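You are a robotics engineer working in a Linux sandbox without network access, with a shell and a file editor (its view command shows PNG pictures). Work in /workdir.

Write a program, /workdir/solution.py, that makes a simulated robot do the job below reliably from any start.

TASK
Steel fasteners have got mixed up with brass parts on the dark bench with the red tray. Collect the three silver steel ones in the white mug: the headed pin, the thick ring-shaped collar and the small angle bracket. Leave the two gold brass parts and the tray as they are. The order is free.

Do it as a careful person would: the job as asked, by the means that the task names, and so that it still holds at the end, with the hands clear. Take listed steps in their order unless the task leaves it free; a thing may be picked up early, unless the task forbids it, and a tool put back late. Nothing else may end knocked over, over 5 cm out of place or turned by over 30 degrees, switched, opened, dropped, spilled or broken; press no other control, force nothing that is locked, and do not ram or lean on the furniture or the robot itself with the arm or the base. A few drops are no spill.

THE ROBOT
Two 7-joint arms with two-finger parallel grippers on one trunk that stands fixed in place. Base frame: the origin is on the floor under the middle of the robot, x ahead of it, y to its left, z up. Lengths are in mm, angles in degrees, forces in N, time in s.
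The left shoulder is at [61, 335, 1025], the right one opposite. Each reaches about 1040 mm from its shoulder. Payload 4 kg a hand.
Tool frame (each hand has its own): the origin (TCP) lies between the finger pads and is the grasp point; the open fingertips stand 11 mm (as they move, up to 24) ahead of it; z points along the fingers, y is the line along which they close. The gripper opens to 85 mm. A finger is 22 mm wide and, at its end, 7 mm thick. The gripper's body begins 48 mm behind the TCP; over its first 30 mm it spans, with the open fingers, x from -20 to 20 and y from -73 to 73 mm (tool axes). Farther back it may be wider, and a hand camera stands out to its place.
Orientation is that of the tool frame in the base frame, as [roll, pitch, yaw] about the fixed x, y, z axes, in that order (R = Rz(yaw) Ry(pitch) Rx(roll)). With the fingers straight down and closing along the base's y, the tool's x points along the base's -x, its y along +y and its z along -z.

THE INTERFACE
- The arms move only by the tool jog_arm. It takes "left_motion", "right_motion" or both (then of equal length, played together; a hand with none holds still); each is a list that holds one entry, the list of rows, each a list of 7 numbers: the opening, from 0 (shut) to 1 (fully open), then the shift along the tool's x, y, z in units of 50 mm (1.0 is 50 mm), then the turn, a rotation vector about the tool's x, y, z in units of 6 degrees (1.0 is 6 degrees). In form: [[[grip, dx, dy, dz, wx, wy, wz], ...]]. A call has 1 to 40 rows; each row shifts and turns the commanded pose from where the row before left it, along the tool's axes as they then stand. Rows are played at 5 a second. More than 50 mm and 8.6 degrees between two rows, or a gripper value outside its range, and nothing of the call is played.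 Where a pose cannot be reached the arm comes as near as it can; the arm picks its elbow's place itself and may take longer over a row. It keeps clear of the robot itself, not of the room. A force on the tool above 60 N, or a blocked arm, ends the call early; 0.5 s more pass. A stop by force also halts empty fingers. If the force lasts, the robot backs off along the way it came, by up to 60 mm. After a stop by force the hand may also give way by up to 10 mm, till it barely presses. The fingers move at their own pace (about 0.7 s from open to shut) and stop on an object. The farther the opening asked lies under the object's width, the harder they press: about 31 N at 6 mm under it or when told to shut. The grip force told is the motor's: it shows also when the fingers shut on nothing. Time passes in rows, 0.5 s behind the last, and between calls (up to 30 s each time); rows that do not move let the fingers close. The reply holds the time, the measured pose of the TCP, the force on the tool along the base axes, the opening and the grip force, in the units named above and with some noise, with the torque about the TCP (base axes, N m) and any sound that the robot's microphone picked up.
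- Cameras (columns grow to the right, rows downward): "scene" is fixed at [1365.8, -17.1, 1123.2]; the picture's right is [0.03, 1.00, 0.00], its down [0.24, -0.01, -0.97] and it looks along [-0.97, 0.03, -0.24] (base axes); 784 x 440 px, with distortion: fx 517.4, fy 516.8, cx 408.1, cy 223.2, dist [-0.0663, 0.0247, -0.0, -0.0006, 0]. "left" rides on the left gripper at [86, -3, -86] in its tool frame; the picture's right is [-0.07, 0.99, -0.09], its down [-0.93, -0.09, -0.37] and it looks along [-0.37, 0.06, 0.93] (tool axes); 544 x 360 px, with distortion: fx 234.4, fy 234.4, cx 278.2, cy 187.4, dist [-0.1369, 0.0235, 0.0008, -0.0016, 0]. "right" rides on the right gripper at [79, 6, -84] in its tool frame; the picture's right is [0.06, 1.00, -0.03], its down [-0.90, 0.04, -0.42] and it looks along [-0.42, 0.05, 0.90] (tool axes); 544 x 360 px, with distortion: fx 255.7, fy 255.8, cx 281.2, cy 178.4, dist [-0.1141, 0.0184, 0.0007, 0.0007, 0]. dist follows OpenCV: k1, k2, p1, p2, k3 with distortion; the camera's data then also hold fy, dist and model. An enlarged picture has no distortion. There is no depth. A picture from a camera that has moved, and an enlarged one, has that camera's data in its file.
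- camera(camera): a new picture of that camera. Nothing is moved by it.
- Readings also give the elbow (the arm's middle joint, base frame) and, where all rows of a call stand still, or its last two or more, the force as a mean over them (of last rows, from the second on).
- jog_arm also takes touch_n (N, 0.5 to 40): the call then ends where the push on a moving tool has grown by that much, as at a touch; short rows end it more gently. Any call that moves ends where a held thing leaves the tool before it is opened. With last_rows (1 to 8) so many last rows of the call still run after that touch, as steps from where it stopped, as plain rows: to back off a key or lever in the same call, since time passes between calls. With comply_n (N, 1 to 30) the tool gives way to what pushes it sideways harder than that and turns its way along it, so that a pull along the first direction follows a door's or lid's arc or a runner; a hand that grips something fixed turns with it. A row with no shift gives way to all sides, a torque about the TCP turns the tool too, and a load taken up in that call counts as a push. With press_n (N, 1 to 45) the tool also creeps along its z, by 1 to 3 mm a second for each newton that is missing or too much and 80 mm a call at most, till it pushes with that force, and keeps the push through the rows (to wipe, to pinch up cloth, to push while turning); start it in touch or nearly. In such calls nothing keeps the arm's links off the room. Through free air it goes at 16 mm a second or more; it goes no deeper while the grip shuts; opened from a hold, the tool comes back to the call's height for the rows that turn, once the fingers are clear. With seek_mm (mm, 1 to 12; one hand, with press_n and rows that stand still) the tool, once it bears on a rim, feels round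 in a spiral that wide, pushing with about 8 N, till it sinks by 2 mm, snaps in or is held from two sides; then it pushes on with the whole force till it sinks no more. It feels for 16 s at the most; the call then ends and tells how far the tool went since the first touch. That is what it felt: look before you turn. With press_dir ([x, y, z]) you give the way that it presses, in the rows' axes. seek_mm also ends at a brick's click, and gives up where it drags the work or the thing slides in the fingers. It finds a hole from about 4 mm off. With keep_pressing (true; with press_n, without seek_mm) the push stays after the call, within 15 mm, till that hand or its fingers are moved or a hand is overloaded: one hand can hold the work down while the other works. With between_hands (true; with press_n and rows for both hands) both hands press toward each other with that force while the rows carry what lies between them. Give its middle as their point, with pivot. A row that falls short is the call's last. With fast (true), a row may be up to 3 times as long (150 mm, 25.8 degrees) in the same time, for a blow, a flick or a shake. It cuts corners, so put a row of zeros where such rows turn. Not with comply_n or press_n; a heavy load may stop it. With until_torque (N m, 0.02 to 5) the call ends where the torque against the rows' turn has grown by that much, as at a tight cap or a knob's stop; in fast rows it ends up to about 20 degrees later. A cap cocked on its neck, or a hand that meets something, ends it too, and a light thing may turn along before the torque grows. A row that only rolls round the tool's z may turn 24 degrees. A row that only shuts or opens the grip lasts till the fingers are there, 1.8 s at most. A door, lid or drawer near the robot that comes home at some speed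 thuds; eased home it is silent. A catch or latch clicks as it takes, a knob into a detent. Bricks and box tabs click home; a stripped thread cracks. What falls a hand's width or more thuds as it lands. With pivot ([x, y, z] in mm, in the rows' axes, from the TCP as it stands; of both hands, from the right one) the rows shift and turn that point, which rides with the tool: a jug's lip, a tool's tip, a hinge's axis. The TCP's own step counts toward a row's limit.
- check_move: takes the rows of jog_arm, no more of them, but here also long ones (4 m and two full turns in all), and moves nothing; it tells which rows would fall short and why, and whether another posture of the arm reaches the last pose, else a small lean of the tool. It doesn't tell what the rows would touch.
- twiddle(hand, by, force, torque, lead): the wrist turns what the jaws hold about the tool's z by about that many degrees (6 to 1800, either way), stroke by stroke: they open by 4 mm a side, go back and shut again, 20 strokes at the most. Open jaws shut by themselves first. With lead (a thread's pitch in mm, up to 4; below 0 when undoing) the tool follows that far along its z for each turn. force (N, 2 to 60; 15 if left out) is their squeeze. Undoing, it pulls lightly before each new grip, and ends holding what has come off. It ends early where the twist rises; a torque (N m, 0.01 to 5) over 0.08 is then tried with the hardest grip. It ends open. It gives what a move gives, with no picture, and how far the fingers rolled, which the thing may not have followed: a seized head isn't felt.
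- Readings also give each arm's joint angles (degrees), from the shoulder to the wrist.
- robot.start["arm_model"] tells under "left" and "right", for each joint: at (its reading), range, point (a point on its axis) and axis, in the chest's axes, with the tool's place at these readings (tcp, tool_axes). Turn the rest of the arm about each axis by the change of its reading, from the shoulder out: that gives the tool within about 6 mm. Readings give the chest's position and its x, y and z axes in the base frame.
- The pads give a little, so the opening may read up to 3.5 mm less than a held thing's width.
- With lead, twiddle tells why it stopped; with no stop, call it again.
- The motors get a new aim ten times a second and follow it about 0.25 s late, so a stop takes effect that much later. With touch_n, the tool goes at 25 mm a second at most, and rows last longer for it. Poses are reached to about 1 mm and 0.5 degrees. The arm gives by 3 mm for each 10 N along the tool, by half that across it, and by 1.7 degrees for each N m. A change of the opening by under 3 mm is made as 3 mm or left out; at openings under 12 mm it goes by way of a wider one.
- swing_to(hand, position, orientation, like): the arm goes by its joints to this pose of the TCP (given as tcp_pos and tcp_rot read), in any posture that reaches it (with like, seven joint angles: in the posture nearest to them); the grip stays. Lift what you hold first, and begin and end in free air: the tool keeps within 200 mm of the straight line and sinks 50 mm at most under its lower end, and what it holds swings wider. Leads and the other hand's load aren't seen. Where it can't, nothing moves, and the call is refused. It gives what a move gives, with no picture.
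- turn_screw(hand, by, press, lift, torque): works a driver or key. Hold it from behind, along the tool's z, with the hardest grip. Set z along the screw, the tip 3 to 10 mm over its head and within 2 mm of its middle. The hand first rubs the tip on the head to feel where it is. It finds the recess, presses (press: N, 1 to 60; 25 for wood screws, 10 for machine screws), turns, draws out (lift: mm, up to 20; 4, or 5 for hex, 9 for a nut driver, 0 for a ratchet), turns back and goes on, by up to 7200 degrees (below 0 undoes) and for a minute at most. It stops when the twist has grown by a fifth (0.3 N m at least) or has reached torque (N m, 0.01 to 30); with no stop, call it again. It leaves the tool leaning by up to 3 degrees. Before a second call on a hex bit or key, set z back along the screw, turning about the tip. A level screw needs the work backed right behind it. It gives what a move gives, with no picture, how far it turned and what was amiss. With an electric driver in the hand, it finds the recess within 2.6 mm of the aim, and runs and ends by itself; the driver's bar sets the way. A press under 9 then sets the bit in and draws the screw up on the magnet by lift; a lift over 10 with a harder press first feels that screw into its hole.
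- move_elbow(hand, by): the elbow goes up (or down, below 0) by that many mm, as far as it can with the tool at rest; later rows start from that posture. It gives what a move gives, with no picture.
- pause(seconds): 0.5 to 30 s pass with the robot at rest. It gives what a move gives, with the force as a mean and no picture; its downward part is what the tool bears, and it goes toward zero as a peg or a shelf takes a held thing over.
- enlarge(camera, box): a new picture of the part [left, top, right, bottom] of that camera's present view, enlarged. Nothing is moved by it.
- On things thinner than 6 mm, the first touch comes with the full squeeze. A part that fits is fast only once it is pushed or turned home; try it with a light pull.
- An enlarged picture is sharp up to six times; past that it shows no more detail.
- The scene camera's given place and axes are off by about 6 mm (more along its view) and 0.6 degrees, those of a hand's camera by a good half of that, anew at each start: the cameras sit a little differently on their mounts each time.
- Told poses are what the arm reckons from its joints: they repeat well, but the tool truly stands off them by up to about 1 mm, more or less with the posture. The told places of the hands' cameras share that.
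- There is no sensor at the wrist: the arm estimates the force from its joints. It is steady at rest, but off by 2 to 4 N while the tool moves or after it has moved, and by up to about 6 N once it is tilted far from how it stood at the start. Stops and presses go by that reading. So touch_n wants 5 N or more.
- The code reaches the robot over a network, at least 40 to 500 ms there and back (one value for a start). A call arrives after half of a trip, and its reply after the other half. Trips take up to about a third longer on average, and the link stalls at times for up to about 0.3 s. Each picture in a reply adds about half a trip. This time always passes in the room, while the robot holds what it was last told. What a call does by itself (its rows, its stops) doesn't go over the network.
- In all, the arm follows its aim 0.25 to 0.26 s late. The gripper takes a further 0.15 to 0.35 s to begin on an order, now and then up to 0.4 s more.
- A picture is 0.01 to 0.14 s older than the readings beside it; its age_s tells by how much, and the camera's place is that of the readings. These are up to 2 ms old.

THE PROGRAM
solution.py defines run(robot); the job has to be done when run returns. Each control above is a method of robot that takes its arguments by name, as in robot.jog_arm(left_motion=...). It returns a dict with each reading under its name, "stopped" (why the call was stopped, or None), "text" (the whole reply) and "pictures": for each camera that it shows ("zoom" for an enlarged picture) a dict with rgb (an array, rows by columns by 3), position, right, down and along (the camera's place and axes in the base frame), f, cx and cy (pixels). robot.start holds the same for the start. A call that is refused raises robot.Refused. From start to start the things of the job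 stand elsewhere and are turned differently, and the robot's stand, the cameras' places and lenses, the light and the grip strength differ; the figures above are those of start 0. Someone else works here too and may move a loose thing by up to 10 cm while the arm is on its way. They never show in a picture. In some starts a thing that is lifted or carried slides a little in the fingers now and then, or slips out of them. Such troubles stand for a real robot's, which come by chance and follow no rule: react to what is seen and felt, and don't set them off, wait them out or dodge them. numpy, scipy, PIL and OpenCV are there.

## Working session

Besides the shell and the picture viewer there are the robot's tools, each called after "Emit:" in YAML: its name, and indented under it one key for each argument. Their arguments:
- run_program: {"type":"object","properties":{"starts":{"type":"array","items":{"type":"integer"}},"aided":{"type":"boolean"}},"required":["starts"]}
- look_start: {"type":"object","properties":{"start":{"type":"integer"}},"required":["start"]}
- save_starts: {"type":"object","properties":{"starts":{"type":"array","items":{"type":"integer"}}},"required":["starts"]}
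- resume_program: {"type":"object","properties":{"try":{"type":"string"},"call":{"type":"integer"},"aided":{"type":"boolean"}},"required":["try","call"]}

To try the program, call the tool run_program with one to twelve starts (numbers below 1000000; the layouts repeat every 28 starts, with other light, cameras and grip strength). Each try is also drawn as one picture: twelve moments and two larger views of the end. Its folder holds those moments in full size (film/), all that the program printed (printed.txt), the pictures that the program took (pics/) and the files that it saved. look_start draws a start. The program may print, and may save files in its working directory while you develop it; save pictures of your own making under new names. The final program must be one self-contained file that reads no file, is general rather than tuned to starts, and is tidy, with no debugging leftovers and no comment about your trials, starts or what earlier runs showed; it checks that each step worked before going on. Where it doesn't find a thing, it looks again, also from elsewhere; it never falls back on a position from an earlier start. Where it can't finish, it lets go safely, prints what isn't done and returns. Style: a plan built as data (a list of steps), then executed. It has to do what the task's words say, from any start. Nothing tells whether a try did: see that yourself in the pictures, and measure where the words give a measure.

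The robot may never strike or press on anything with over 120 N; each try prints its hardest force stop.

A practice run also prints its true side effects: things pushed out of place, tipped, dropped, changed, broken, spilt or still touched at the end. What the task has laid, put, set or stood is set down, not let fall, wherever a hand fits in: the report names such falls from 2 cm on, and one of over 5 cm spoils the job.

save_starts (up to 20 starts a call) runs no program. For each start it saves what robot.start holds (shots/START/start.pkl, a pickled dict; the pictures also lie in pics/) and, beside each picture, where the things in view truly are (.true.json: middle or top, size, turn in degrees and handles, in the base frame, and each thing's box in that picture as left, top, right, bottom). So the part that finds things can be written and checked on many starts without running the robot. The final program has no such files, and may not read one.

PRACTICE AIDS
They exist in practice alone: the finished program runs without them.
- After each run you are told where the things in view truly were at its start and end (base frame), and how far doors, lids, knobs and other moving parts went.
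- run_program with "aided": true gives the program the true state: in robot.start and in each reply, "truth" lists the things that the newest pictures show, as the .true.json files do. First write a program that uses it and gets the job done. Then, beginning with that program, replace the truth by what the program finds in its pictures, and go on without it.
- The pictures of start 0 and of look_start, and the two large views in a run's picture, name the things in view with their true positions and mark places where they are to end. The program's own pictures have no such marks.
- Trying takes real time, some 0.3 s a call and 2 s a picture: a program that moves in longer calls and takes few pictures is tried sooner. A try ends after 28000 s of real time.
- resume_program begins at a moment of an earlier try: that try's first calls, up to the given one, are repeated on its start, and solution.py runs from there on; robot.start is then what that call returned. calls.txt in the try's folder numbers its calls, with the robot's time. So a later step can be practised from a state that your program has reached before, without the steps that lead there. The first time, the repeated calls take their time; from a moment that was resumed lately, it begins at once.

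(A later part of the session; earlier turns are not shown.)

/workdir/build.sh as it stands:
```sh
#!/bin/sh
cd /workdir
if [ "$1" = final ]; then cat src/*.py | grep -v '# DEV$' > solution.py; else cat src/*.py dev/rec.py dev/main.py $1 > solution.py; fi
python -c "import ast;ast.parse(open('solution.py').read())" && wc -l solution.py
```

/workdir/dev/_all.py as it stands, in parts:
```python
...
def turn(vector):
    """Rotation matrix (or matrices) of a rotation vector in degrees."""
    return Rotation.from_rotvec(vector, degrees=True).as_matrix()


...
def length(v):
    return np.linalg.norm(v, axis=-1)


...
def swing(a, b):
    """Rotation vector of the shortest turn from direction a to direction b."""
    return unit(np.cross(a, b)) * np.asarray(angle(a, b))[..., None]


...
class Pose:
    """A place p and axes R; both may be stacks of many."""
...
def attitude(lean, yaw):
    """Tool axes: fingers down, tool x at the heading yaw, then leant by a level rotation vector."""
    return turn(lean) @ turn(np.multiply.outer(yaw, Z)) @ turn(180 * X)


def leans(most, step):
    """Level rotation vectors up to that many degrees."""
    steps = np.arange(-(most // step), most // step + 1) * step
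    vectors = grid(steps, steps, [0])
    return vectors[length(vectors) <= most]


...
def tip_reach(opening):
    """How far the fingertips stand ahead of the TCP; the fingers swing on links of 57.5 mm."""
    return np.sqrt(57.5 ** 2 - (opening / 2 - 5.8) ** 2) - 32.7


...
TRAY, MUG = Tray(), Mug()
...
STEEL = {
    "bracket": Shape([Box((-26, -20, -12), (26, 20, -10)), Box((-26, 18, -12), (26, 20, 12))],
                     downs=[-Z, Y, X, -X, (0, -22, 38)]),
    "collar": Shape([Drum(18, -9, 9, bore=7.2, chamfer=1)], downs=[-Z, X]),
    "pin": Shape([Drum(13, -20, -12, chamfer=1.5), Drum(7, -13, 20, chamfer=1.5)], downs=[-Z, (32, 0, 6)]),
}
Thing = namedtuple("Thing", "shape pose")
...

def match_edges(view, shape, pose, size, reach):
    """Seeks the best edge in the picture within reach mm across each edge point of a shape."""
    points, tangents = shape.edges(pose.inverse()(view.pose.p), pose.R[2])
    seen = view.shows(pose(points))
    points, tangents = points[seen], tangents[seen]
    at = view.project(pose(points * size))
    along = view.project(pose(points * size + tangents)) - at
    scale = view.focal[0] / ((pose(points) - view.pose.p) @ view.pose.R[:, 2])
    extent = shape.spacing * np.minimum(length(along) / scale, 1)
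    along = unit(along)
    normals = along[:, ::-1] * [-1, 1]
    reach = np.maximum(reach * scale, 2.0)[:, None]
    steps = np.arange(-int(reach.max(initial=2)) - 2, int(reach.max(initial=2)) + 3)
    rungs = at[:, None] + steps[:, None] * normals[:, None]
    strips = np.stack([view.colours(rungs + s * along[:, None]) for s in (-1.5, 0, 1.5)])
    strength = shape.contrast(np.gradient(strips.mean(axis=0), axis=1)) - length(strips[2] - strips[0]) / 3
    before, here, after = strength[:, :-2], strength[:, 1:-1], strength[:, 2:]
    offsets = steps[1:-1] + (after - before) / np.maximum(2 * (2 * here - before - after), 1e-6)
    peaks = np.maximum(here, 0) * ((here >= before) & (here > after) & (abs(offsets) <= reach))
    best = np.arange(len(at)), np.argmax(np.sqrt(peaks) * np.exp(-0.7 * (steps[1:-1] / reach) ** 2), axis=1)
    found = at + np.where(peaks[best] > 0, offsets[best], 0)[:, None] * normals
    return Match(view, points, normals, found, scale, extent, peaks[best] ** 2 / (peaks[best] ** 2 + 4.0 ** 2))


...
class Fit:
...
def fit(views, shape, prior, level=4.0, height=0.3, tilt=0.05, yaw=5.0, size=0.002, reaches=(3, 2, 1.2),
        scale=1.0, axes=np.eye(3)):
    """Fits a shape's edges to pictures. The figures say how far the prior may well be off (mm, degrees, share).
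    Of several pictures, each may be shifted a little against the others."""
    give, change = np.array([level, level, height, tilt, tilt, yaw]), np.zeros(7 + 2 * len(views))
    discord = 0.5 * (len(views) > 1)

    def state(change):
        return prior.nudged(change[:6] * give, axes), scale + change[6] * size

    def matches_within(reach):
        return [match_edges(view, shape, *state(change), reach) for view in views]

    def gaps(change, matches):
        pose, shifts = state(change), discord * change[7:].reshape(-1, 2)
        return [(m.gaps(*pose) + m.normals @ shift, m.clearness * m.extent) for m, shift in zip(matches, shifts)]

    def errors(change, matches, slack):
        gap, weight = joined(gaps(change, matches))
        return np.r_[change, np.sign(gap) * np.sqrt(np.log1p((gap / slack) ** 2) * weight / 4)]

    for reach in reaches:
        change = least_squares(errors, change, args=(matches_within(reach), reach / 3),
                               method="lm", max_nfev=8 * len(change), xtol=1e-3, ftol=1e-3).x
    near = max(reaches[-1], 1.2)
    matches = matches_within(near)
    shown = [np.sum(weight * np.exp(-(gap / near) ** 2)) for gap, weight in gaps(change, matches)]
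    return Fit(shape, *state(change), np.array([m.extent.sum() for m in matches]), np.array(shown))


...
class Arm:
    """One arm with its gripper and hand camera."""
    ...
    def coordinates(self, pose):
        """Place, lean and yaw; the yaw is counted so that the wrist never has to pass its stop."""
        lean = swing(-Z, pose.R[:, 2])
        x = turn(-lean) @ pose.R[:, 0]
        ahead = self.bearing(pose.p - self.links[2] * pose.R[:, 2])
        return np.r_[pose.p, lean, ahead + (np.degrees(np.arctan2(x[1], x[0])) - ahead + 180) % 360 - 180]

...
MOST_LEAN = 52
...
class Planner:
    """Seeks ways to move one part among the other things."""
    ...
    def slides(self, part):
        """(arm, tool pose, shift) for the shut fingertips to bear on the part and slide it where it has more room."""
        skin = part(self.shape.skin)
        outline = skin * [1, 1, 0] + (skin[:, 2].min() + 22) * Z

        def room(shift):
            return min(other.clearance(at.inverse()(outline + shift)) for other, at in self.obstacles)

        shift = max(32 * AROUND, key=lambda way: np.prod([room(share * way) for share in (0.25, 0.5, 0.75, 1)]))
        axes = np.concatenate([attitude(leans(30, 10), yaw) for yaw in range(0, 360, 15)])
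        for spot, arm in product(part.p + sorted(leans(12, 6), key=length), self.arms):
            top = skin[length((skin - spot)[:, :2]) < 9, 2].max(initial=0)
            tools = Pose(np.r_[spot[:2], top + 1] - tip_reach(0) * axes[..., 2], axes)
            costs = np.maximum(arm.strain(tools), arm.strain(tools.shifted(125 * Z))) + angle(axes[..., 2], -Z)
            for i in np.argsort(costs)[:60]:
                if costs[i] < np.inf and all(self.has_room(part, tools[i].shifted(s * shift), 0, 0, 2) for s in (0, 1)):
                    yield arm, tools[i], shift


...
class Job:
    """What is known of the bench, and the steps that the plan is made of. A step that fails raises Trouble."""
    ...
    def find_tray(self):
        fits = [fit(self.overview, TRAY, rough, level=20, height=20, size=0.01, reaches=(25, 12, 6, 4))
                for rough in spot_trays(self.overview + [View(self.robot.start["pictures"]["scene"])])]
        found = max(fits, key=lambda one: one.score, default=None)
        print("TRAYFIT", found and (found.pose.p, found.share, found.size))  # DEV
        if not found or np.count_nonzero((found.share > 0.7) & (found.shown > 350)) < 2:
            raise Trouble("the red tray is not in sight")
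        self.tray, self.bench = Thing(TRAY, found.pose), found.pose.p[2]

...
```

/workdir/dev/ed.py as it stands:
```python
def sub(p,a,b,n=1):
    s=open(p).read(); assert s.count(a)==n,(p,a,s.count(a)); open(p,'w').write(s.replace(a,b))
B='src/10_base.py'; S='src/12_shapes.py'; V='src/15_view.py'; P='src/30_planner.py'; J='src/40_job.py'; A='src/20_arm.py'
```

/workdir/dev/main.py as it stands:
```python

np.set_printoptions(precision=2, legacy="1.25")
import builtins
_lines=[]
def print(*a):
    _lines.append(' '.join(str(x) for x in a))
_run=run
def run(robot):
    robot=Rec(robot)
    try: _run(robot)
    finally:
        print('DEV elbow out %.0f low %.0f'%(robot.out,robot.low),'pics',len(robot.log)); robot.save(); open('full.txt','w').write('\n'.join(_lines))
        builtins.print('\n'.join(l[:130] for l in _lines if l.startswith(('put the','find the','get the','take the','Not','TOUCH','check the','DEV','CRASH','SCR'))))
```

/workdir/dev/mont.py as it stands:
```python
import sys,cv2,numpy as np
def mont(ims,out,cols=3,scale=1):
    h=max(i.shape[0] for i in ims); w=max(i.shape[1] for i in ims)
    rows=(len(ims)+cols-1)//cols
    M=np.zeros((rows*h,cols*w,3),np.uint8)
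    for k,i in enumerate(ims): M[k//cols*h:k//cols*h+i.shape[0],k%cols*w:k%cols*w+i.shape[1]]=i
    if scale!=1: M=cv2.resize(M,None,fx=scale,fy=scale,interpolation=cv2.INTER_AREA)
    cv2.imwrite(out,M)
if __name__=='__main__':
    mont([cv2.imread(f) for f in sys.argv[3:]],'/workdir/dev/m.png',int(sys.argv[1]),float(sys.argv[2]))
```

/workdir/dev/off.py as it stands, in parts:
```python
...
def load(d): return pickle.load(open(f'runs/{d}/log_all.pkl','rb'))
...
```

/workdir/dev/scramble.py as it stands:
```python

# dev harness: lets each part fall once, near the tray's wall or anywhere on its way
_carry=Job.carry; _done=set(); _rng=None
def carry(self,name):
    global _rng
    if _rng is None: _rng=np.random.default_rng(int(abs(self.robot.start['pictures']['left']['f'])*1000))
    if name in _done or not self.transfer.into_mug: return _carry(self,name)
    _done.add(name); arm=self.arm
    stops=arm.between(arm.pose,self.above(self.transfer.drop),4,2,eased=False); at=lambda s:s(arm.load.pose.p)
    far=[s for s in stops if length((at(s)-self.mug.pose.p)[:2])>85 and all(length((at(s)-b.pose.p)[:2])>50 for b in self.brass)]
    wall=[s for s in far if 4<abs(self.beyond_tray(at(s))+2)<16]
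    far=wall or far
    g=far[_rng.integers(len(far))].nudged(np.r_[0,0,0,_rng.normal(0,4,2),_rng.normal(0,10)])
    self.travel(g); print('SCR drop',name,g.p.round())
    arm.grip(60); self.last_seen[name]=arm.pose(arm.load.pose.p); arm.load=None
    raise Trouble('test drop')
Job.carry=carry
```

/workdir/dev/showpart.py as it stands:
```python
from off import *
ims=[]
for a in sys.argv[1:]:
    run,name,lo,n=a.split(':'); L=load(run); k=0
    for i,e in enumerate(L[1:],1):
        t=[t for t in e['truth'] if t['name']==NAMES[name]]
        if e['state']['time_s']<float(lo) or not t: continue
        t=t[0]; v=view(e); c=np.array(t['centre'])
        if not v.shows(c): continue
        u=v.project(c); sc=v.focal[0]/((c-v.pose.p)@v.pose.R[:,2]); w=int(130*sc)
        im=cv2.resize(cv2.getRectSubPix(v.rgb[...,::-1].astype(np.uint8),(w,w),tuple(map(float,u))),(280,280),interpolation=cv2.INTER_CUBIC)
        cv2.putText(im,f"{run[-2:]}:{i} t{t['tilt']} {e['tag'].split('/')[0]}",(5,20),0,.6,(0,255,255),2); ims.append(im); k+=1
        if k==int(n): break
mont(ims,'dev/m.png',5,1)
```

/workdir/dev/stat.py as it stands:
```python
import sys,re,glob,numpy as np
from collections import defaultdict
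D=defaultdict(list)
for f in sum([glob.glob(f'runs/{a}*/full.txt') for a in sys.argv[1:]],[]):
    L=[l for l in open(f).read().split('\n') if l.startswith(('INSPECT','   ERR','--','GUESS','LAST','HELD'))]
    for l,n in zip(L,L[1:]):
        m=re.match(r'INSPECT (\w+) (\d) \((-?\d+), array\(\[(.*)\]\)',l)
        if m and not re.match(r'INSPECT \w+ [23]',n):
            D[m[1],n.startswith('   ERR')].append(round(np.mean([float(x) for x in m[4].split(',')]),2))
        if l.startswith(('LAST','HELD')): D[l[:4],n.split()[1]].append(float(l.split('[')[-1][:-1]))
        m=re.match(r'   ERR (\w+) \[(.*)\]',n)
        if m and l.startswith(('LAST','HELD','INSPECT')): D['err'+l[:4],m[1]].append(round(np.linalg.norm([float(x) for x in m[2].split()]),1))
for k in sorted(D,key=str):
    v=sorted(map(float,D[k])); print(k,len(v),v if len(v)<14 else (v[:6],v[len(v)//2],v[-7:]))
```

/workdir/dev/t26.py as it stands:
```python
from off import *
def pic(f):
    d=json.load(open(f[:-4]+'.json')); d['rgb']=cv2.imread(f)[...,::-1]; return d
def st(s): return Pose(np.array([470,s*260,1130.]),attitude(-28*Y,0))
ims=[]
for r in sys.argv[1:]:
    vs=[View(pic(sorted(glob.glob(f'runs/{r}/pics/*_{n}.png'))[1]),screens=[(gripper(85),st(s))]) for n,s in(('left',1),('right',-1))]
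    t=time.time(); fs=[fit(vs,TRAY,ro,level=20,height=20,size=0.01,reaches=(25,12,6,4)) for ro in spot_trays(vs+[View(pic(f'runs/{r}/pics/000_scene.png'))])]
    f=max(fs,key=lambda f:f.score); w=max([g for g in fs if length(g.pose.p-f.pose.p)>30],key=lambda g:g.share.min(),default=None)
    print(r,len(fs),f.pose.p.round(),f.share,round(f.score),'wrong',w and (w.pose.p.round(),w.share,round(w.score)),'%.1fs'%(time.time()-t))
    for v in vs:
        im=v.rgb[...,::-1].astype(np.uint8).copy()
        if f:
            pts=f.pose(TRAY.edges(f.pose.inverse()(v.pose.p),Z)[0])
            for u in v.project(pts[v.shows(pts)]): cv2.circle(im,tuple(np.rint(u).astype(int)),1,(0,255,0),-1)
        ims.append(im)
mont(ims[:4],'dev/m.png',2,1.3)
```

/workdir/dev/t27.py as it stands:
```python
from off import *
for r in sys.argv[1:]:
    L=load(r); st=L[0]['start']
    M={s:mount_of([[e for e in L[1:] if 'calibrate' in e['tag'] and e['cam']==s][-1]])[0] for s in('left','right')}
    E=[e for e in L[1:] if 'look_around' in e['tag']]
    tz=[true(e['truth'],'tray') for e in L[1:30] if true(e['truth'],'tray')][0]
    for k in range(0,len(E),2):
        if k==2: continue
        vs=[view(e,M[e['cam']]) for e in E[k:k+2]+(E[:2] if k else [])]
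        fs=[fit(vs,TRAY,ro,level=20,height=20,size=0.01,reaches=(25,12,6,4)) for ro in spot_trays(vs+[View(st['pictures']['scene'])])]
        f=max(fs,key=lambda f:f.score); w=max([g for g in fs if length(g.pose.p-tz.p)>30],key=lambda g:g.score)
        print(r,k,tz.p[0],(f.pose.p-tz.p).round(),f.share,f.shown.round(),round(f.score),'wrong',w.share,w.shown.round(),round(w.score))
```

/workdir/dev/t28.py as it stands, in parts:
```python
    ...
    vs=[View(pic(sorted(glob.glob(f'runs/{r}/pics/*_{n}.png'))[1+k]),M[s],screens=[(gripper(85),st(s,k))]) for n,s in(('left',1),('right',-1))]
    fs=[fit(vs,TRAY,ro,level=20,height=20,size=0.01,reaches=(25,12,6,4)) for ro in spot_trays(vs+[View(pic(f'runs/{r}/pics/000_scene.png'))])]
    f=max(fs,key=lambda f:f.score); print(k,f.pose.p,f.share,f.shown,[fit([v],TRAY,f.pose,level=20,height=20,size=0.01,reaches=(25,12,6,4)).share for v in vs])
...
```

View /workdir/dev/m.png

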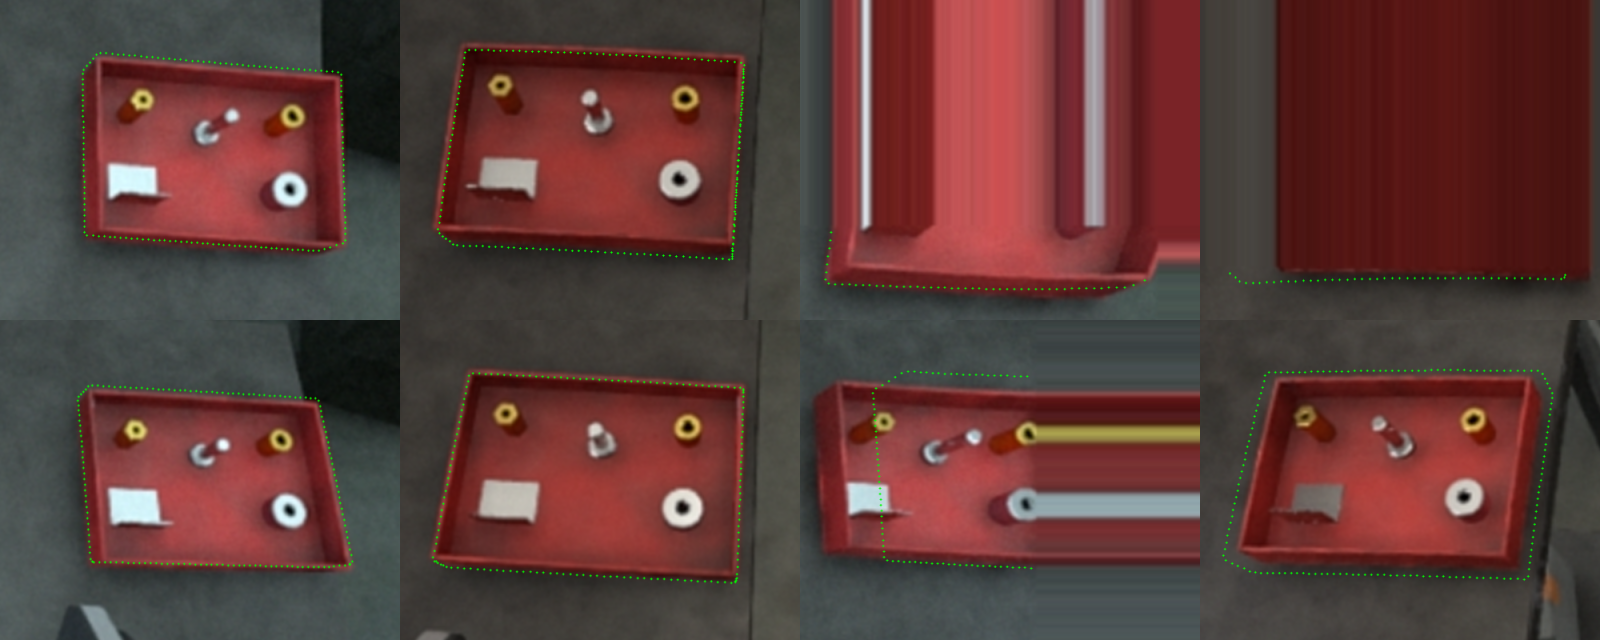

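```bash
cd /workdir && PYTHONPATH=dev python - <<'E'
from ed import *
sub(V,"        scale=1.0, axes=np.eye(3)):","        scale=1.0, axes=np.eye(3), discord=0.5):")
sub(V,"Of several pictures, each may be shifted a little against the others.","Of several pictures, each may be shifted against the others by about discord mm.")
sub(V,"    discord = 0.5 * (len(views) > 1)\n","    discord *= len(views) > 1\n")
sub(J,"size=0.01, reaches=(25, 12, 6, 4))","size=0.01, reaches=(25, 12, 6, 4), discord=3)")
E
sed -i 's/reaches=(25,12,6,4))/reaches=(25,12,6,4),discord=3)/' dev/t2[678].py
python dev/t28.py 025_start154; (Q=1 python dev/t27.py $(cd runs; ls 01[3568]*/log_all.pkl 022*/log_all.pkl | cut -d/ -f1) > /tmp/a.txt &  python dev/t26.py $(cd runs; ls -d 025_* 024_* 023_start1{13,15,18,19,22,23} 018_start{36,43}) | sed 's/array//g' > /tmp/b.txt; wait); cat /tmp/a.txt /tmp/b.txt
```

```text
[0.95] [-3.46 -3.41 -3.45] [0.07 0.13 0.17]
[0.94] [ 1.53 -3.02 -0.46] [-0.11  0.04  0.05]
0 [ 770.34 -120.8   754.51] [0.91 0.34] [771.55 350.67] [array([0.92]), array([0.89])]
1 [ 771.58 -122.13  751.17] [0.9  0.04] [284.34  12.  ] [array([0.92]), array([0.85])]
2 [ 771.45 -120.82  755.76] [0.87 0.78] [746.88 677.99] [array([0.91]), array([0.9])]
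3 [ 770.26 -118.21  754.93] [0.9  0.27] [537.06 213.04] [array([0.9]), array([0.91])]
013_start0 0 732.0 [ 2.  1. -4.] [0.88 0.94] [689. 792.] 497 wrong [0.58 0.66] [468. 563.] 267
013_start1 0 441.0 [-1. -2.  2.] [0.83 0.85] [632. 734.] 440 wrong [0.65 0.52] [563. 426.] 242
013_start11 0 276.0 [-2.  1. -2.] [0.92 0.91] [435. 299.] 246 wrong [0.87 0.61] [516. 168.] 212
013_start11 4 276.0 [-2.  3.  2.] [0.92 0.72 0.91 0.66] [892. 579. 431. 221.] 336 wrong [0.58 0.01 0.66 0.62] [579.   4. 360. 188.] 83
013_start13 0 763.0 [ 2. -0.  1.] [0.94 0.95] [726. 834.] 532 wrong [0.63 0.67] [504. 579.] 291
013_start15 0 497.0 [ 2. -1.  5.] [0.91 0.92] [726. 701.] 480 wrong [0.48 0.4 ] [381. 303.] 108
013_start9 0 501.0 [-1.  0.  7.] [0.84 0.68] [672. 506.] 357 wrong [0.52 0.36] [407. 268.] 108
015_start30 0 426.0 [-1. -4.  6.] [0.88 0.93] [621. 737.] 455 wrong [0.56 0.42] [425. 405.] 159
015_start31 0 832.0 [-8. -5. 10.] [0.6  0.85] [473. 834.] 386 wrong [0.52 0.72] [419. 753.] 308
015_start39 0 276.0 [ -28.    5. -104.] [0.9 0.6] [483. 162.] 201 wrong [0.9 0.6] [483. 162.] 201
015_start39 4 276.0 [1. 4. 3.] [0.93 0.94 0.92 0.94] [893. 608. 383. 187.] 351 wrong [0.61 0.05 0.53 0.07] [599.  42. 262.  19.] 41
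015_start41 0 763.0 [-1.  2.  4.] [0.93 0.92] [627. 497.] 380 wrong [0.57 0.62] [357. 354.] 177
016_start28 0 732.0 [ 3. -2. -3.] [0.93 0.92] [771. 781.] 523 wrong [0.6  0.65] [513. 550.] 276
016_start29 0 441.0 [-0.  1.  4.] [0.95 0.93] [724. 474.] 408 wrong [0.67 0.39] [580. 297.] 193
016_start33 0 351.0 [-2.  1.  3.] [0.94 0.62] [685. 266.] 302 wrong [0.91 0.43] [560. 185.] 216
016_start33 4 351.0 [-1. -2.  3.] [0.93 0.85 0.93 0.77] [1049.  684.  690.  330.] 455 wrong [0.61 0.23 0.4  0.21] [696. 189. 363.  98.] 86
016_start35 0 455.0 [ 3. -0.  6.] [0.49 0.89] [368. 685.] 299 wrong [0.57 0.31] [437. 237.] 106
018_start37 0 501.0 [0. 1. 2.] [0.82 0.89] [624. 726.] 438 wrong [0.52 0.38] [389. 309.] 116
018_start38 0 378.0 [-1.  2.  1.] [0.89 0.89] [677. 641.] 436 wrong [0.55 0.66] [385. 416.] 200
018_start40 0 409.0 [ 2. -4. -1.] [0.95 0.76] [967. 490.] 479 wrong [0.62 0.32] [563. 174.] 149
018_start42 0 770.0 [-1. -2. -2.] [0.94 0.93] [796. 645.] 489 wrong [0.59 0.69] [507. 563.] 285
022_start56 0 732.0 [ 3. -2.  3.] [0.62 0.89] [507. 784.] 391 wrong [0.61 0.62] [508. 547.] 272
022_start57 0 441.0 [ 1. -0.  4.] [0.94 0.92] [691. 565.] 425 wrong [0.65 0.63] [570. 549.] 297
022_start58 0 426.0 [ 4. -3.  5.] [0.9  0.94] [624. 787.] 476 wrong [0.43 0.45] [308. 439.] 121
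022_start59 0 832.0 [ 1. -0. -0.] [0.87 0.89] [380. 928.] 431 wrong [0.42 0.54] [194. 566.] 154
018_start36 15 [300.  65. 749.] [0.86 0.44] 195 wrong (([238.,  85., 599.]), ([0.6 , 0.64]), 150) 3.0s
018_start43 17 [492.  91. 739.] [0.83 0.56] 312 wrong (([503.,  95., 705.]), ([0.55, 0.48]), 171) 3.2s
023_start113 17 [440. 165. 744.] [0.95 0.83] 460 wrong (([416., 228., 560.]), ([0.66, 0.65]), 307) 3.0s
023_start115 17 [ 831. -109.  744.] [0.92 0.82] 415 wrong (([ 879., -152.,  647.]), ([0.46, 0.41]), 96) 3.1s
023_start118 18 [433. 125. 750.] [0.82 0.74] 483 wrong (([411., 166., 600.]), ([0.54, 0.43]), 182) 3.2s
023_start119 17 [450.  16. 751.] [0.91 0.56] 319 wrong (([455.,   1., 689.]), ([0.26, 0.3 ]), -13) 3.1s
023_start122 17 [376.  90. 760.] [0.92 0.77] 375 wrong (([338., 114., 619.]), ([0.56, 0.64]), 192) 3.1s
023_start123 15 [266. 136. 735.] [0.76 0.94] 231 wrong (([245., 144., 641.]), ([0.71, 0.69]), 199) 2.8s
024_start112 17 [729. -80. 739.] [0.86 0.78] 430 wrong (([ 811., -107.,  560.]), ([0.55, 0.65]), 253) 3.0s
024_start114 17 [426.  51. 764.] [0.91 0.53] 308 wrong (([425.,  34., 696.]), ([0.53, 0.42]), 142) 3.1s
024_start116 18 [410. 151. 765.] [0.9  0.63] 462 wrong (([367., 193., 621.]), ([0.52, 0.64]), 246) 3.2s
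024_start117 16 [352. 110. 737.] [0.91 0.84] 399 wrong (([305., 140., 578.]), ([0.54, 0.53]), 187) 3.1s
024_start120 15 [300.  64. 748.] [0.89 0.29] 134 wrong (([250.,  94., 657.]), ([0.6 , 0.52]), 84) 2.8s
024_start121 17 [498.  25. 758.] [0.6  0.46] 181 wrong (([497.,  39., 579.]), ([0.42, 0.45]), 104) 3.2s
024_start124 18 [410. 160. 755.] [0.92 0.7 ] 434 wrong (([409., 183., 697.]), ([0.45, 0.32]), 84) 3.0s
024_start125 18 [766. -95. 754.] [0.91 0.91] 515 wrong (([ 863., -130.,  584.]), ([0.6 , 0.64]), 271) 3.1s
024_start126 19 [ 773. -125.  760.] [0.83 0.93] 488 wrong (([ 873., -166.,  592.]), ([0.62, 0.7 ]), 307) 3.1s
024_start127 18 [496.  86. 747.] [0.92 0.77] 427 wrong (([492., 120., 565.]), ([0.46, 0.58]), 174) 3.1s
025_start140 17 [736. -79. 746.] [0.89 0.56] 352 wrong (([ 824., -107.,  568.]), ([0.59, 0.66]), 273) 2.9s
025_start145 16 [349. 106. 740.] [0.9  0.49] 310 wrong (([302., 139., 578.]), ([0.64, 0.55]), 219) 2.9s
025_start148 15 [298.  62. 744.] [0.93 0.77] 209 wrong (([251.,  99., 708.]), ([0.93, 0.65]), 141) 2.8s
025_start154 17 [ 767. -121.  751.] [0.92 0.31] 267 wrong (([ 857., -155.,  606.]), ([0.43, 0.53]), 182) 3.0s
```

```bash
cd /workdir && PYTHONPATH=dev python - <<'E'
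from ed import *
sub(V,'''def match_edges(view, shape, pose, size, reach):
    """Seeks the best edge in the picture within reach mm across each edge point of a shape."""''','''def match_edges(view, shift, shape, pose, size, reach):
    """Seeks the best edge within reach mm across each edge point of a shape that shows shifted by so many mm."""''')
sub(V,'''    extent = shape.spacing * np.minimum(length(along) / scale, 1)
''','''    at += np.outer(scale, shift)
    extent = shape.spacing * np.minimum(length(along) / scale, 1)
''')
sub(V,'''    def matches_within(reach):
        return [match_edges(view, shape, *state(change), reach) for view in views]

    def gaps(change, matches):
        pose, shifts = state(change), discord * change[7:].reshape(-1, 2)
        return [(m.gaps(*pose) + m.normals @ shift, m.clearness * m.extent) for m, shift in zip(matches, shifts)]
''','''    def shifts(change):
        return discord * change[7:].reshape(-1, 2)

    def matches_within(reach):
        return [match_edges(view, shift, shape, *state(change), reach) for view, shift in zip(views, shifts(change))]

    def gaps(change, matches):
        now = state(change)
        return [(m.gaps(*now) + m.normals @ shift, m.clearness * m.extent) for m, shift in zip(matches, shifts(change))]
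''')
sub(J,"discord=3)","discord=2)")
E
sed -i 's/discord=3/discord=2/' dev/t2[678].py
python dev/t28.py 025_start154; (Q=1 python dev/t27.py $(cd runs; ls 01[3568]*/log_all.pkl 022*/log_all.pkl | cut -d/ -f1) > /tmp/a.txt &  python dev/t26.py $(cd runs; ls -d 025_* 024_* 023_start1{13,15,18,19,22,23} 018_start{36,43}) | sed 's/array//g' > /tmp/b.txt; wait); cut -c5- /tmp/a.txt; cut -c5-55 /tmp/b.txt
```

```text
[0.95] [-3.46 -3.41 -3.45] [0.07 0.13 0.17]
[0.94] [ 1.53 -3.02 -0.46] [-0.11  0.04  0.05]
0 [ 768.75 -123.6   755.49] [0.88 0.86] [743.09 884.36] [array([0.92]), array([0.89])]
1 [ 772.31 -120.46  754.42] [0.91 0.84] [282.69 220.84] [array([0.92]), array([0.85])]
2 [ 770.36 -121.89  759.24] [0.91 0.9 ] [776.55 785.46] [array([0.91]), array([0.9])]
3 [ 769.23 -119.63  755.03] [0.88 0.91] [523.47 732.66] [array([0.9]), array([0.91])]
start0 0 732.0 [ 2.  1. -3.] [0.88 0.94] [691. 794.] 499 wrong [0.58 0.68] [472. 574.] 274
start1 0 441.0 [-0. -0. -1.] [0.95 0.91] [713. 795.] 510 wrong [0.66 0.63] [570. 517.] 291
start11 0 276.0 [-2.  1. -3.] [0.92 0.92] [437. 301.] 249 wrong [0.85 0.68] [526. 180.] 220
start11 4 276.0 [-1.  1.  1.] [0.92 0.9  0.92 0.91] [895. 727. 436. 298.] 395 wrong [0.72 0.62 0.44 0.56] [798. 514. 375. 155.] 230
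start13 0 763.0 [2. 0. 1.] [0.95 0.95] [733. 834.] 536 wrong [0.65 0.67] [519. 585.] 302
start15 0 497.0 [ 1. -0.  5.] [0.92 0.92] [740. 702.] 486 wrong [0.71 0.63] [579. 474.] 291
start9 0 501.0 [-1. -1.  7.] [0.92 0.88] [735. 654.] 463 wrong [0.64 0.56] [504. 427.] 234
start30 0 426.0 [-1. -3.  6.] [0.91 0.93] [644. 695.] 452 wrong [0.58 0.63] [433. 596.] 260
start31 0 832.0 [ 1. -3. -2.] [0.93 0.92] [763. 908.] 565 wrong [0.63 0.73] [509. 763.] 359
start39 0 276.0 [ -27.    6. -102.] [0.91 0.62] [481. 166.] 204 wrong [0.91 0.62] [481. 166.] 204
start39 4 276.0 [0. 3. 4.] [0.94 0.94 0.92 0.95] [894. 608. 385. 188.] 353 wrong [0.73 0.66 0.41 0.  ] [816. 515. 304.   0.] 190
start41 0 763.0 [-1.  2.  5.] [0.93 0.93] [628. 498.] 381 wrong [0.57 0.62] [356. 354.] 176
start28 0 732.0 [ 2. -1. -2.] [0.93 0.92] [773. 786.] 527 wrong [0.62 0.65] [527. 557.] 287
start29 0 441.0 [-0.  1.  3.] [0.95 0.93] [724. 474.] 408 wrong [0.67 0.65] [586. 502.] 297
start33 0 351.0 [-2.  0. -0.] [0.94 0.91] [702. 388.] 369 wrong [0.83 0.54] [607. 212.] 241
start33 4 351.0 [-1.  0.  3.] [0.94 0.89 0.94 0.91] [1058.  721.  702.  388.] 484 wrong [0.72 0.61 0.8  0.51] [765. 522. 804. 231.] 328
start35 0 455.0 [2. 0. 5.] [0.93 0.92] [693. 703.] 471 wrong [0.57 0.59] [434. 452.] 213
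start37 0 501.0 [-1. -3.  6.] [0.91 0.9 ] [694. 724.] 474 wrong [0.69 0.59] [517. 478.] 263
start38 0 378.0 [-1.  1. -0.] [0.92 0.93] [701. 669.] 463 wrong [0.82 0.66] [591. 408.] 299
start40 0 409.0 [ 1. -3. -3.] [0.95 0.83] [970. 528.] 500 wrong [0.73 0.58] [759. 332.] 302
start42 0 770.0 [-2. -1. -1.] [0.94 0.93] [786. 647.] 487 wrong [0.64 0.72] [544. 577.] 312
start56 0 732.0 [ 2. -1.  3.] [0.93 0.89] [763. 785.] 519 wrong [0.63 0.63] [523. 549.] 280
start57 0 441.0 [ 1. -0.  6.] [0.94 0.93] [698. 565.] 429 wrong [0.66 0.64] [578. 557.] 306
start58 0 426.0 [ 3. -2.  5.] [0.94 0.95] [651. 791.] 492 wrong [0.78 0.62] [545. 456.] 285
start59 0 832.0 [ 2. -1. -2.] [0.93 0.89] [410. 930.] 447 wrong [0.68 0.25] [325. 223.] 71
start36 15 [300.  65. 747.] [0.89 0.71] 251 wrong (
start43 17 [493.  88. 730.] [0.91 0.67] 382 wrong (
start113 17 [442. 166. 749.] [0.95 0.94] 505 wrong 
start115 17 [ 832. -110.  742.] [0.92 0.88] 432 wro
start118 18 [434. 125. 753.] [0.9  0.86] 561 wrong 
start119 17 [452.  18. 750.] [0.9  0.77] 391 wrong 
start122 17 [376.  91. 763.] [0.94 0.94] 436 wrong 
start123 15 [269. 136. 735.] [0.91 0.95] 272 wrong 
start112 17 [729. -80. 740.] [0.87 0.91] 487 wrong 
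start114 17 [425.  48. 755.] [0.9  0.84] 425 wrong 
start116 18 [409. 149. 766.] [0.9  0.86] 575 wrong 
start117 16 [352. 109. 735.] [0.91 0.92] 420 wrong 
start120 15 [302.  63. 747.] [0.89 0.82] 235 wrong 
start121 17 [498.  34. 747.] [0.76 0.76] 362 wrong 
start124 18 [410. 158. 756.] [0.92 0.92] 504 wrong 
start125 18 [767. -96. 753.] [0.91 0.91] 521 wrong 
start126 19 [ 772. -125.  761.] [0.93 0.95] 528 wro
start127 18 [496.  88. 746.] [0.92 0.87] 470 wrong 
start140 17 [736. -80. 746.] [0.92 0.93] 517 wrong 
start145 16 [351. 105. 741.] [0.9  0.91] 409 wrong 
start148 15 [298.  62. 744.] [0.93 0.78] 209 wrong 
start154 17 [ 764. -122.  754.] [0.86 0.74] 464 wro
```

```bash
cd /workdir && ./build.sh final && awk 'length>120{print FNR": "$0}' solution.py; ./build.sh dev/scramble.py
```

```text
1554 solution.py
1643 solution.py
```

Emit:
run_program:
  starts: [64,69,70,71]
  aided: true

```text
start 64: the program ran to its end; ended at 522 s after 303 calls; force stops 0; side effects: none; picture: runs/026_start64/film.png
truly, at the start (base frame, mm): steel collar middle [332.0, 144.0, 759.0], turned -90.0 degrees; lathe mug top [318.0, -206.0, 753.0], turned -28.0 degrees; headed pin middle [272.0, 64.0, 770.0], turned -90.0 degrees; angle bracket middle [332.0, -16.0, 762.0], turned -90.0 degrees; piercing punch middle [759.0, 157.0, 865.0], turned -62.0 degrees; mug middle [334.0, -215.0, 793.0], turned -28.0 degrees; brass bush middle [257.0, 144.0, 762.0], turned -90.0 degrees; piercing punch middle [759.0, 55.0, 865.0], turned -104.0 degrees; red press tray middle [302.0, 64.0, 761.0], turned -90.0 degrees; piercing punch middle [841.0, 330.0, 865.0], turned -123.0 degrees; piercing punch middle [867.0, 202.0, 865.0], turned 63.0 degrees;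 hexagon spacer middle [258.0, -21.0, 765.0], turned -90.0 degrees
truly, at the end (base frame, mm): steel collar middle [319.0, -192.0, 772.0], turned 94.0 degrees; lathe mug top [318.0, -206.0, 753.0], turned -28.0 degrees; headed pin middle [332.0, -224.0, 775.0], turned -62.0 degrees; angle bracket middle [318.0, -210.0, 773.0], turned -90.0 degrees
put the bracket in the mug: it slipped out of the fingers
SCR drop bracket [342. -79. 898.]
put the bracket in the mug: test drop
SCR drop collar [325. -48. 889.]
put the collar in the mug: test drop
SCR drop pin [293. -79. 906.]
put the pin in the mug: test drop
TOUCH [ 316.8 -202.8  844.4] [-0.58 -0.46 -6.06] [-1.1, 0.1, -0.2]
TOUCH [ 316.6 -203.6  842.6] [-0.38  0.34 -4.26] [-1.5, 0.0, 1.1]
DEV elbow out 361 low 1211 pics 66

start 69: the program ran to its end; ended at 651 s after 363 calls; force stops 0; side effects: none; picture: runs/026_start69/film.png
truly, at the start (base frame, mm): steel collar middle [731.0, -170.0, 772.0], turned 88.0 degrees; lathe mug top [672.0, 142.0, 766.0], turned 112.0 degrees; headed pin middle [793.0, -92.0, 783.0], turned 88.0 degrees; angle bracket middle [735.0, -10.0, 775.0], turned 88.0 degrees; piercing punch middle [360.0, -139.0, 878.0], turned 36.0 degrees; piercing punch middle [349.0, -253.0, 878.0], turned 130.0 degrees; piercing punch middle [393.0, 52.0, 878.0], turned -119.0 degrees; piercing punch middle [391.0, -328.0, 878.0], turned -130.0 degrees; piercing punch middle [416.0, 182.0, 878.0], turned 39.0 degrees; piercing punch middle [329.0, -15.0, 878.0], turned 47.0 degrees; piercing punch middle [390.0, 269.0, 878.0], turned 89.0 degrees; piercing punch middle [308.0, 319.0, 878.0], turned 5.0 degrees; piercing punch middle [289.0, -418.0, 878.0], turned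 123.0 degrees
truly, at the end (base frame, mm): steel collar middle [667.0, 128.0, 782.0], turned -54.0 degrees; lathe mug top [676.0, 138.0, 766.0], turned 114.0 degrees; headed pin middle [673.0, 148.0, 795.0], turned 54.0 degrees; angle bracket middle [677.0, 138.0, 791.0], turned -132.0 degrees; piercing punch middle [289.0, -418.0, 878.0], turned 123.0 degrees; piercing punch middle [308.0, 319.0, 878.0], turned 5.0 degrees; piercing punch middle [391.0, -328.0, 878.0], turned -130.0 degrees; piercing punch middle [349.0, -253.0, 878.0], turned 130.0 degrees; piercing punch middle [390.0, 269.0, 878.0], turned 89.0 degrees; piercing punch middle [416.0, 182.0, 878.0], turned 39.0 degrees
put the bracket in the mug: it slipped out of the fingers
SCR drop bracket [706.  -5. 909.]
put the bracket in the mug: test drop
SCR drop collar [695.  15. 904.]
put the collar in the mug: test drop
put the pin in the mug: the pin is no longer where it was
SCR drop pin [711.  35. 918.]
put the pin in the mug: test drop
put the pin in the mug: it slipped out of the fingers
put the pin in the mug: it slipped out of the fingers
DEV elbow out 384 low 1155 pics 81

start 70: the program ran to its end; ended at 797 s after 433 calls; force stops 0; side effects: none; picture: runs/026_start70/film.png
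truly, at the start (base frame, mm): steel collar middle [742.0, -200.0, 772.0], turned 92.0 degrees; lathe mug top [793.0, 233.0, 766.0], turned -179.0 degrees; headed pin middle [799.0, -118.0, 783.0], turned 92.0 degrees; angle bracket middle [737.0, -40.0, 775.0], turned 92.0 degrees; piercing punch middle [388.0, -170.0, 878.0], turned -116.0 degrees; piercing punch middle [412.0, 169.0, 878.0], turned -71.0 degrees; piercing punch middle [326.0, -265.0, 878.0], turned 134.0 degrees; piercing punch middle [406.0, 286.0, 878.0], turned 38.0 degrees; piercing punch middle [387.0, 65.0, 878.0], turned 73.0 degrees; piercing punch middle [336.0, -53.0, 878.0], turned 79.0 degrees; piercing punch middle [305.0, 37.0, 878.0], turned 15.0 degrees; piercing punch middle [295.0, 392.0, 878.0], turned 113.0 degrees; piercing punch middle [285.0, 486.0, 878.0], turned 14.0 degrees
truly, at the end (base frame, mm): steel collar middle [773.0, 233.0, 786.0], turned -92.0 degrees; lathe mug top [793.0, 233.0, 766.0], turned -179.0 degrees; headed pin middle [796.0, 232.0, 788.0], turned -97.0 degrees; angle bracket middle [793.0, 234.0, 778.0], turned -139.0 degrees; piercing punch middle [285.0, 486.0, 878.0], turned 14.0 degrees; piercing punch middle [295.0, 392.0, 878.0], turned 113.0 degrees; piercing punch middle [326.0, -265.0, 878.0], turned 134.0 degrees; piercing punch middle [406.0, 286.0, 878.0], turned 38.0 degrees; piercing punch middle [388.0, -170.0, 878.0], turned -116.0 degrees; piercing punch middle [412.0, 169.0, 878.0], turned -71.0 degrees
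put the bracket in the mug: it slipped out of the fingers
put the bracket in the mug: it slipped out of the fingers
SCR drop collar [762.   3. 902.]
put the collar in the mug: test drop
SCR drop pin [794.  22. 916.]
put the pin in the mug: test drop
put the pin in the mug: the pin was set down to be taken anew
put the pin in the mug: it slipped out of the fingers
put the pin in the mug: the pin was set down to be taken anew
DEV elbow out 402 low 1137 pics 97

start 71: the program ran to its end; ended at 589 s after 314 calls; force stops 0; side effects: none; picture: runs/026_start71/film.png
truly, at the start (base frame, mm): steel collar middle [533.0, 167.0, 758.0], turned -94.0 degrees; lathe mug top [453.0, -170.0, 752.0], turned 116.0 degrees; headed pin middle [467.0, 91.0, 769.0], turned -94.0 degrees; angle bracket middle [521.0, 7.0, 761.0], turned -94.0 degrees; mug middle [445.0, -154.0, 792.0], turned 116.0 degrees; brass bush middle [458.0, 172.0, 761.0], turned -94.0 degrees; red press tray middle [497.0, 89.0, 760.0], turned -94.0 degrees; hexagon spacer middle [446.0, 8.0, 764.0], turned -94.0 degrees
truly, at the end (base frame, mm): steel collar middle [468.0, -168.0, 774.0], turned -94.0 degrees; lathe mug top [452.0, -171.0, 752.0], turned 115.0 degrees; headed pin middle [449.0, -112.0, 755.0], turned 69.0 degrees; angle bracket middle [452.0, -172.0, 777.0], turned -180.0 degrees
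SCR drop bracket [525. -21. 895.]
put the bracket in the mug: test drop
SCR drop collar [481. -48. 888.]
put the collar in the mug: test drop
TOUCH [ 452.2 -170.9  834.3] [-0.19 -0.22 -5.  ] [-0.6, -1.3, 1.6]
TOUCH [ 451.9 -170.9  834. ] [ 0.11 -0.22 -4.7 ] [-1.7, 0.8, 0.4]
SCR drop pin [455. -47. 905.]
put the pin in the mug: test drop
put the pin in the mug: no way to take the pin
put the pin in the mug: no way to take the pin
Not done: the pin is not in the mug
DEV elbow out 373 low 1240 pics 81
```

```bash
cd /workdir && python dev/stat.py 026; grep -n -A32 "SCR drop pin" runs/026_start71/full.txt | cut -c1-140; t=$(grep -B1 "SCR drop pin" runs/026_start71/full.txt | head -1 | awk '{print $2+8}'); awk -v t=$t '$2>t-4 && $2<t+10' runs/026_start71/calls.txt; Q=1 python dev/showpart.py 026_start71:pin:$t:5
```

```text
('HELD', 'bracket') 5 [0.71, 0.78, 0.86, 0.86, 0.91]
('HELD', 'collar') 4 [0.64, 0.76, 0.84, 0.9]
('HELD', 'pin') 3 [0.58, 0.69, 0.93]
('LAST', 'bracket') 11 [0.78, 0.8, 0.83, 0.85, 0.87, 0.89, 0.9, 0.9, 0.9, 0.91, 0.92]
('LAST', 'collar') 8 [0.74, 0.76, 0.79, 0.81, 0.82, 0.83, 0.94, 0.98]
('LAST', 'pin') 13 [0.01, 0.58, 0.61, 0.63, 0.66, 0.68, 0.69, 0.74, 0.79, 0.81, 0.83, 0.83, 0.86]
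('bracket', False) 9 [0.26, 0.3, 0.31, 0.32, 0.36, 0.38, 0.39, 0.48, 0.52]
('bracket', True) 11 [0.84, 0.85, 0.86, 0.86, 0.86, 0.86, 0.86, 0.88, 0.91, 0.92, 0.92]
('collar', False) 1 [0.3]
('collar', True) 8 [0.76, 0.82, 0.86, 0.88, 0.9, 0.9, 0.92, 0.95]
('errHELD', 'bracket') 5 [1.1, 1.1, 1.5, 2.5, 3.1]
('errHELD', 'collar') 4 [0.7, 0.7, 1.0, 2.5]
('errHELD', 'pin') 3 [0.4, 2.4, 2.9]
('errINSP', 'bracket') 11 [0.7, 0.8, 0.9, 0.9, 0.9, 1.0, 1.0, 1.0, 1.2, 1.3, 2.3]
('errINSP', 'collar') 8 [0.4, 0.5, 0.6, 0.8, 0.8, 1.0, 1.1, 1.1]
('errINSP', 'pin') 16 ([0.3, 0.5, 0.6, 0.7, 0.8, 0.9], 1.1, [1.2, 1.2, 1.4, 1.4, 1.5, 1.5, 2.0])
('errLAST', 'bracket') 11 [0.5, 0.5, 0.7, 0.8, 1.3, 1.3, 1.3, 1.7, 1.7, 3.6, 4.0]
('errLAST', 'collar') 8 [0.4, 0.4, 0.4, 0.6, 0.7, 0.7, 1.0, 1.2]
('errLAST', 'pin') 13 [0.5, 0.6, 0.6, 0.6, 0.8, 0.9, 1.0, 1.0, 1.2, 1.3, 1.7, 2.0, 62.3]
('pin', True) 16 ([0.59, 0.6, 0.61, 0.62, 0.64, 0.65], 0.7, [0.71, 0.72, 0.82, 0.86, 0.88, 0.89, 0.89])
186:SCR drop pin [455. -47. 905.]
187-SOUND 447.6 heard: thud
188-put the pin in the mug: test drop
189--- 456 check_mug pin
190-MUGSEEN [ 0.17 -0.01 -0.11] [0.99] [236.]
191--- 459 find_part pin
192-BRASS 2 tray [496.88  89.03 745.39] [0.98]
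193-GUESS pin 24 [ 450.05 -114.1   756.25] False
194-INSPECT pin 1 (76, array([0.63]), 0.994) False
195-   rival 0
196-INSPECT pin 2 (66, array([0.63, 0.57]), 0.994) False
197-   rival 0
198-INSPECT pin 3 (72, array([0.62, 0.64, 0.66]), 0.996) False
199-   rival 0
200-   ERR pin [-0.06  0.01 -0.26] yaw 19 tilt 101/101
201--- 478 choose_transfer pin
202-put the pin in the mug: no way to take the pin
203--- 510 check_bench 
204-GUESS bracket 72 [558.13 -35.97 775.68] False
205-INSPECT bracket 1 None False
206-GUESS bracket 66 [424.38 207.78 775.68] False
207-INSPECT bracket 1 None False
208-GUESS bracket 16 [385.81  -1.14 771.68] False
209-INSPECT bracket 1 None False
210-GUESS bracket 15 [385.81  -2.39 771.68] False
211--- 536 check_mug pin
212-MUGSEEN [-0.26  0.33 -0.01] [0.99] [236.]
213--- 540 find_part pin
214-BRASS 2 tray [496.51  89.77 745.46] [0.97]
215-GUESS pin 34 [ 448.94 -111.99  756.25] False
216-INSPECT pin 1 (77, array([0.64]), 0.995) False
217-   rival 0
218-INSPECT pin 2 (71, array([0.64, 0.61]), 0.997) False
250 447.6 s jog_arm
251 449.3 s pause
252 451.7 s jog_arm
253 454.1 s swing_to
254 455.7 s jog_arm
255 455.9 s check_move
256 459.3 s jog_arm
257 459.5 s enlarge
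258 459.8 s check_move
```

View /workdir/dev/m.png

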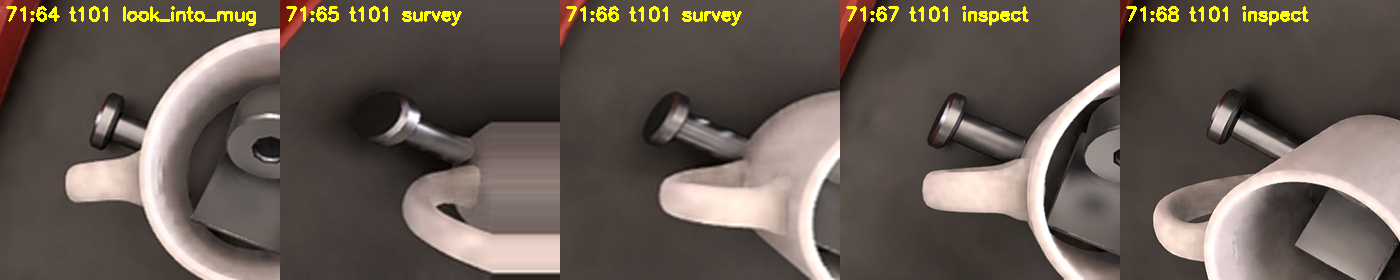

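```bash
cd /workdir && grep -h -B4 -A1 "^LAST" runs/026_start{69,70}/full.txt | grep -A1 "^LAST" | grep -B1 "ERR bracket" | grep -v "^--"; PYTHONPATH=dev python - <<'E'
from ed import *
sub(P,"attitude(leans(30, 10), yaw) for yaw in range(0, 360, 15)","attitude(leans(MOST_LEAN, 12), yaw) for yaw in range(0, 360, 30)")
sub(P,"np.argsort(costs)[:60]:","np.argsort(costs):")
E
cat > dev/t23.py <<'E'
from off import *
class R0:
    def __init__(s,st): s.start=st
st=pickle.load(open('shots/71/start.pkl','rb'))
arms=[Arm(R0(st),x) for x in('right','left')]
tray=Pose(np.array([497,89,745.]),turn(-94*Z)); mug=Pose(np.array([452,-171,745.]),turn(115*Z))
th=[Thing(TRAY,tray),Thing(MUG,mug)]
R=turn(swing(STEEL['pin'].downs[1],-Z)); R=turn((-91-np.degrees(np.arctan2(R[1,2],R[0,2])))*Z)@R
p=Pose(np.array([449,-112,755.]),R)
P=Planner('pin',arms,th[1],th)
t=time.time()
for a,tl,s in islice(P.slides(p),4): print(a.side,a.coordinates(tl),tl(tip_reach(0)*Z)-p.p,s,time.time()-t)
print(time.time()-t)
E
Q=1 python dev/t23.py
```

```text
LAST [ 0.83 -1.47  0.48] [0.89]
   ERR bracket [-0.18 -1.62  0.3 ] yaw 1 tilt 0/0
LAST [-0.28 -1.13  0.05] [0.9]
   ERR bracket [ 0.44 -0.61 -0.21] yaw -0 tilt 0/0
LAST [-0.28 -0.84 -0.24] [0.83]
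   ERR bracket [ 0.38  0.09 -0.59] yaw 0 tilt 0/0
LAST [0.43 0.72 0.46] [0.9]
   ERR bracket [-0.34  0.3   0.05] yaw -1 tilt 0/0
LAST [0.45 1.06 0.22] [0.91]
   ERR bracket [-0.25  1.29 -0.08] yaw -1 tilt 0/0
LAST [ 0.8   0.23 -2.39] [0.87]
   ERR bracket [ 0.49 -0.16 -3.56] yaw 0 tilt 35/36
left [ 462.98 -102.68  782.57  -24.     36.      0.   -120.  ] [0.   0.   9.72] [20.57 24.51  0.  ] 0.3051304817199707
left [ 462.98 -102.68  782.57  -24.     36.      0.   -150.  ] [0.   0.   9.72] [20.57 24.51  0.  ] 0.3125767707824707
right [449.   -96.03 794.27 -24.    -0.     0.    30.  ] [ 0.    6.   16.89] [20.57 24.51  0.  ] 0.9973671436309814
right [ 458.97 -106.    794.27   -0.     24.      0.     60.  ] [ 0.    6.   16.89] [20.57 24.51  0.  ] 0.9999785423278809
1.0001521110534668
```

```bash
cd /workdir && cat > dev/onlypin.py <<'E'

_gr=Job.get_ready
def get_ready(self): self.wanted={'pin':STEEL['pin']}; self.last_seen['pin']=np.array([455,-47,880.]); _gr(self)
Job.get_ready=get_ready
E
./build.sh dev/onlypin.py
```

```text
1630 solution.py
```

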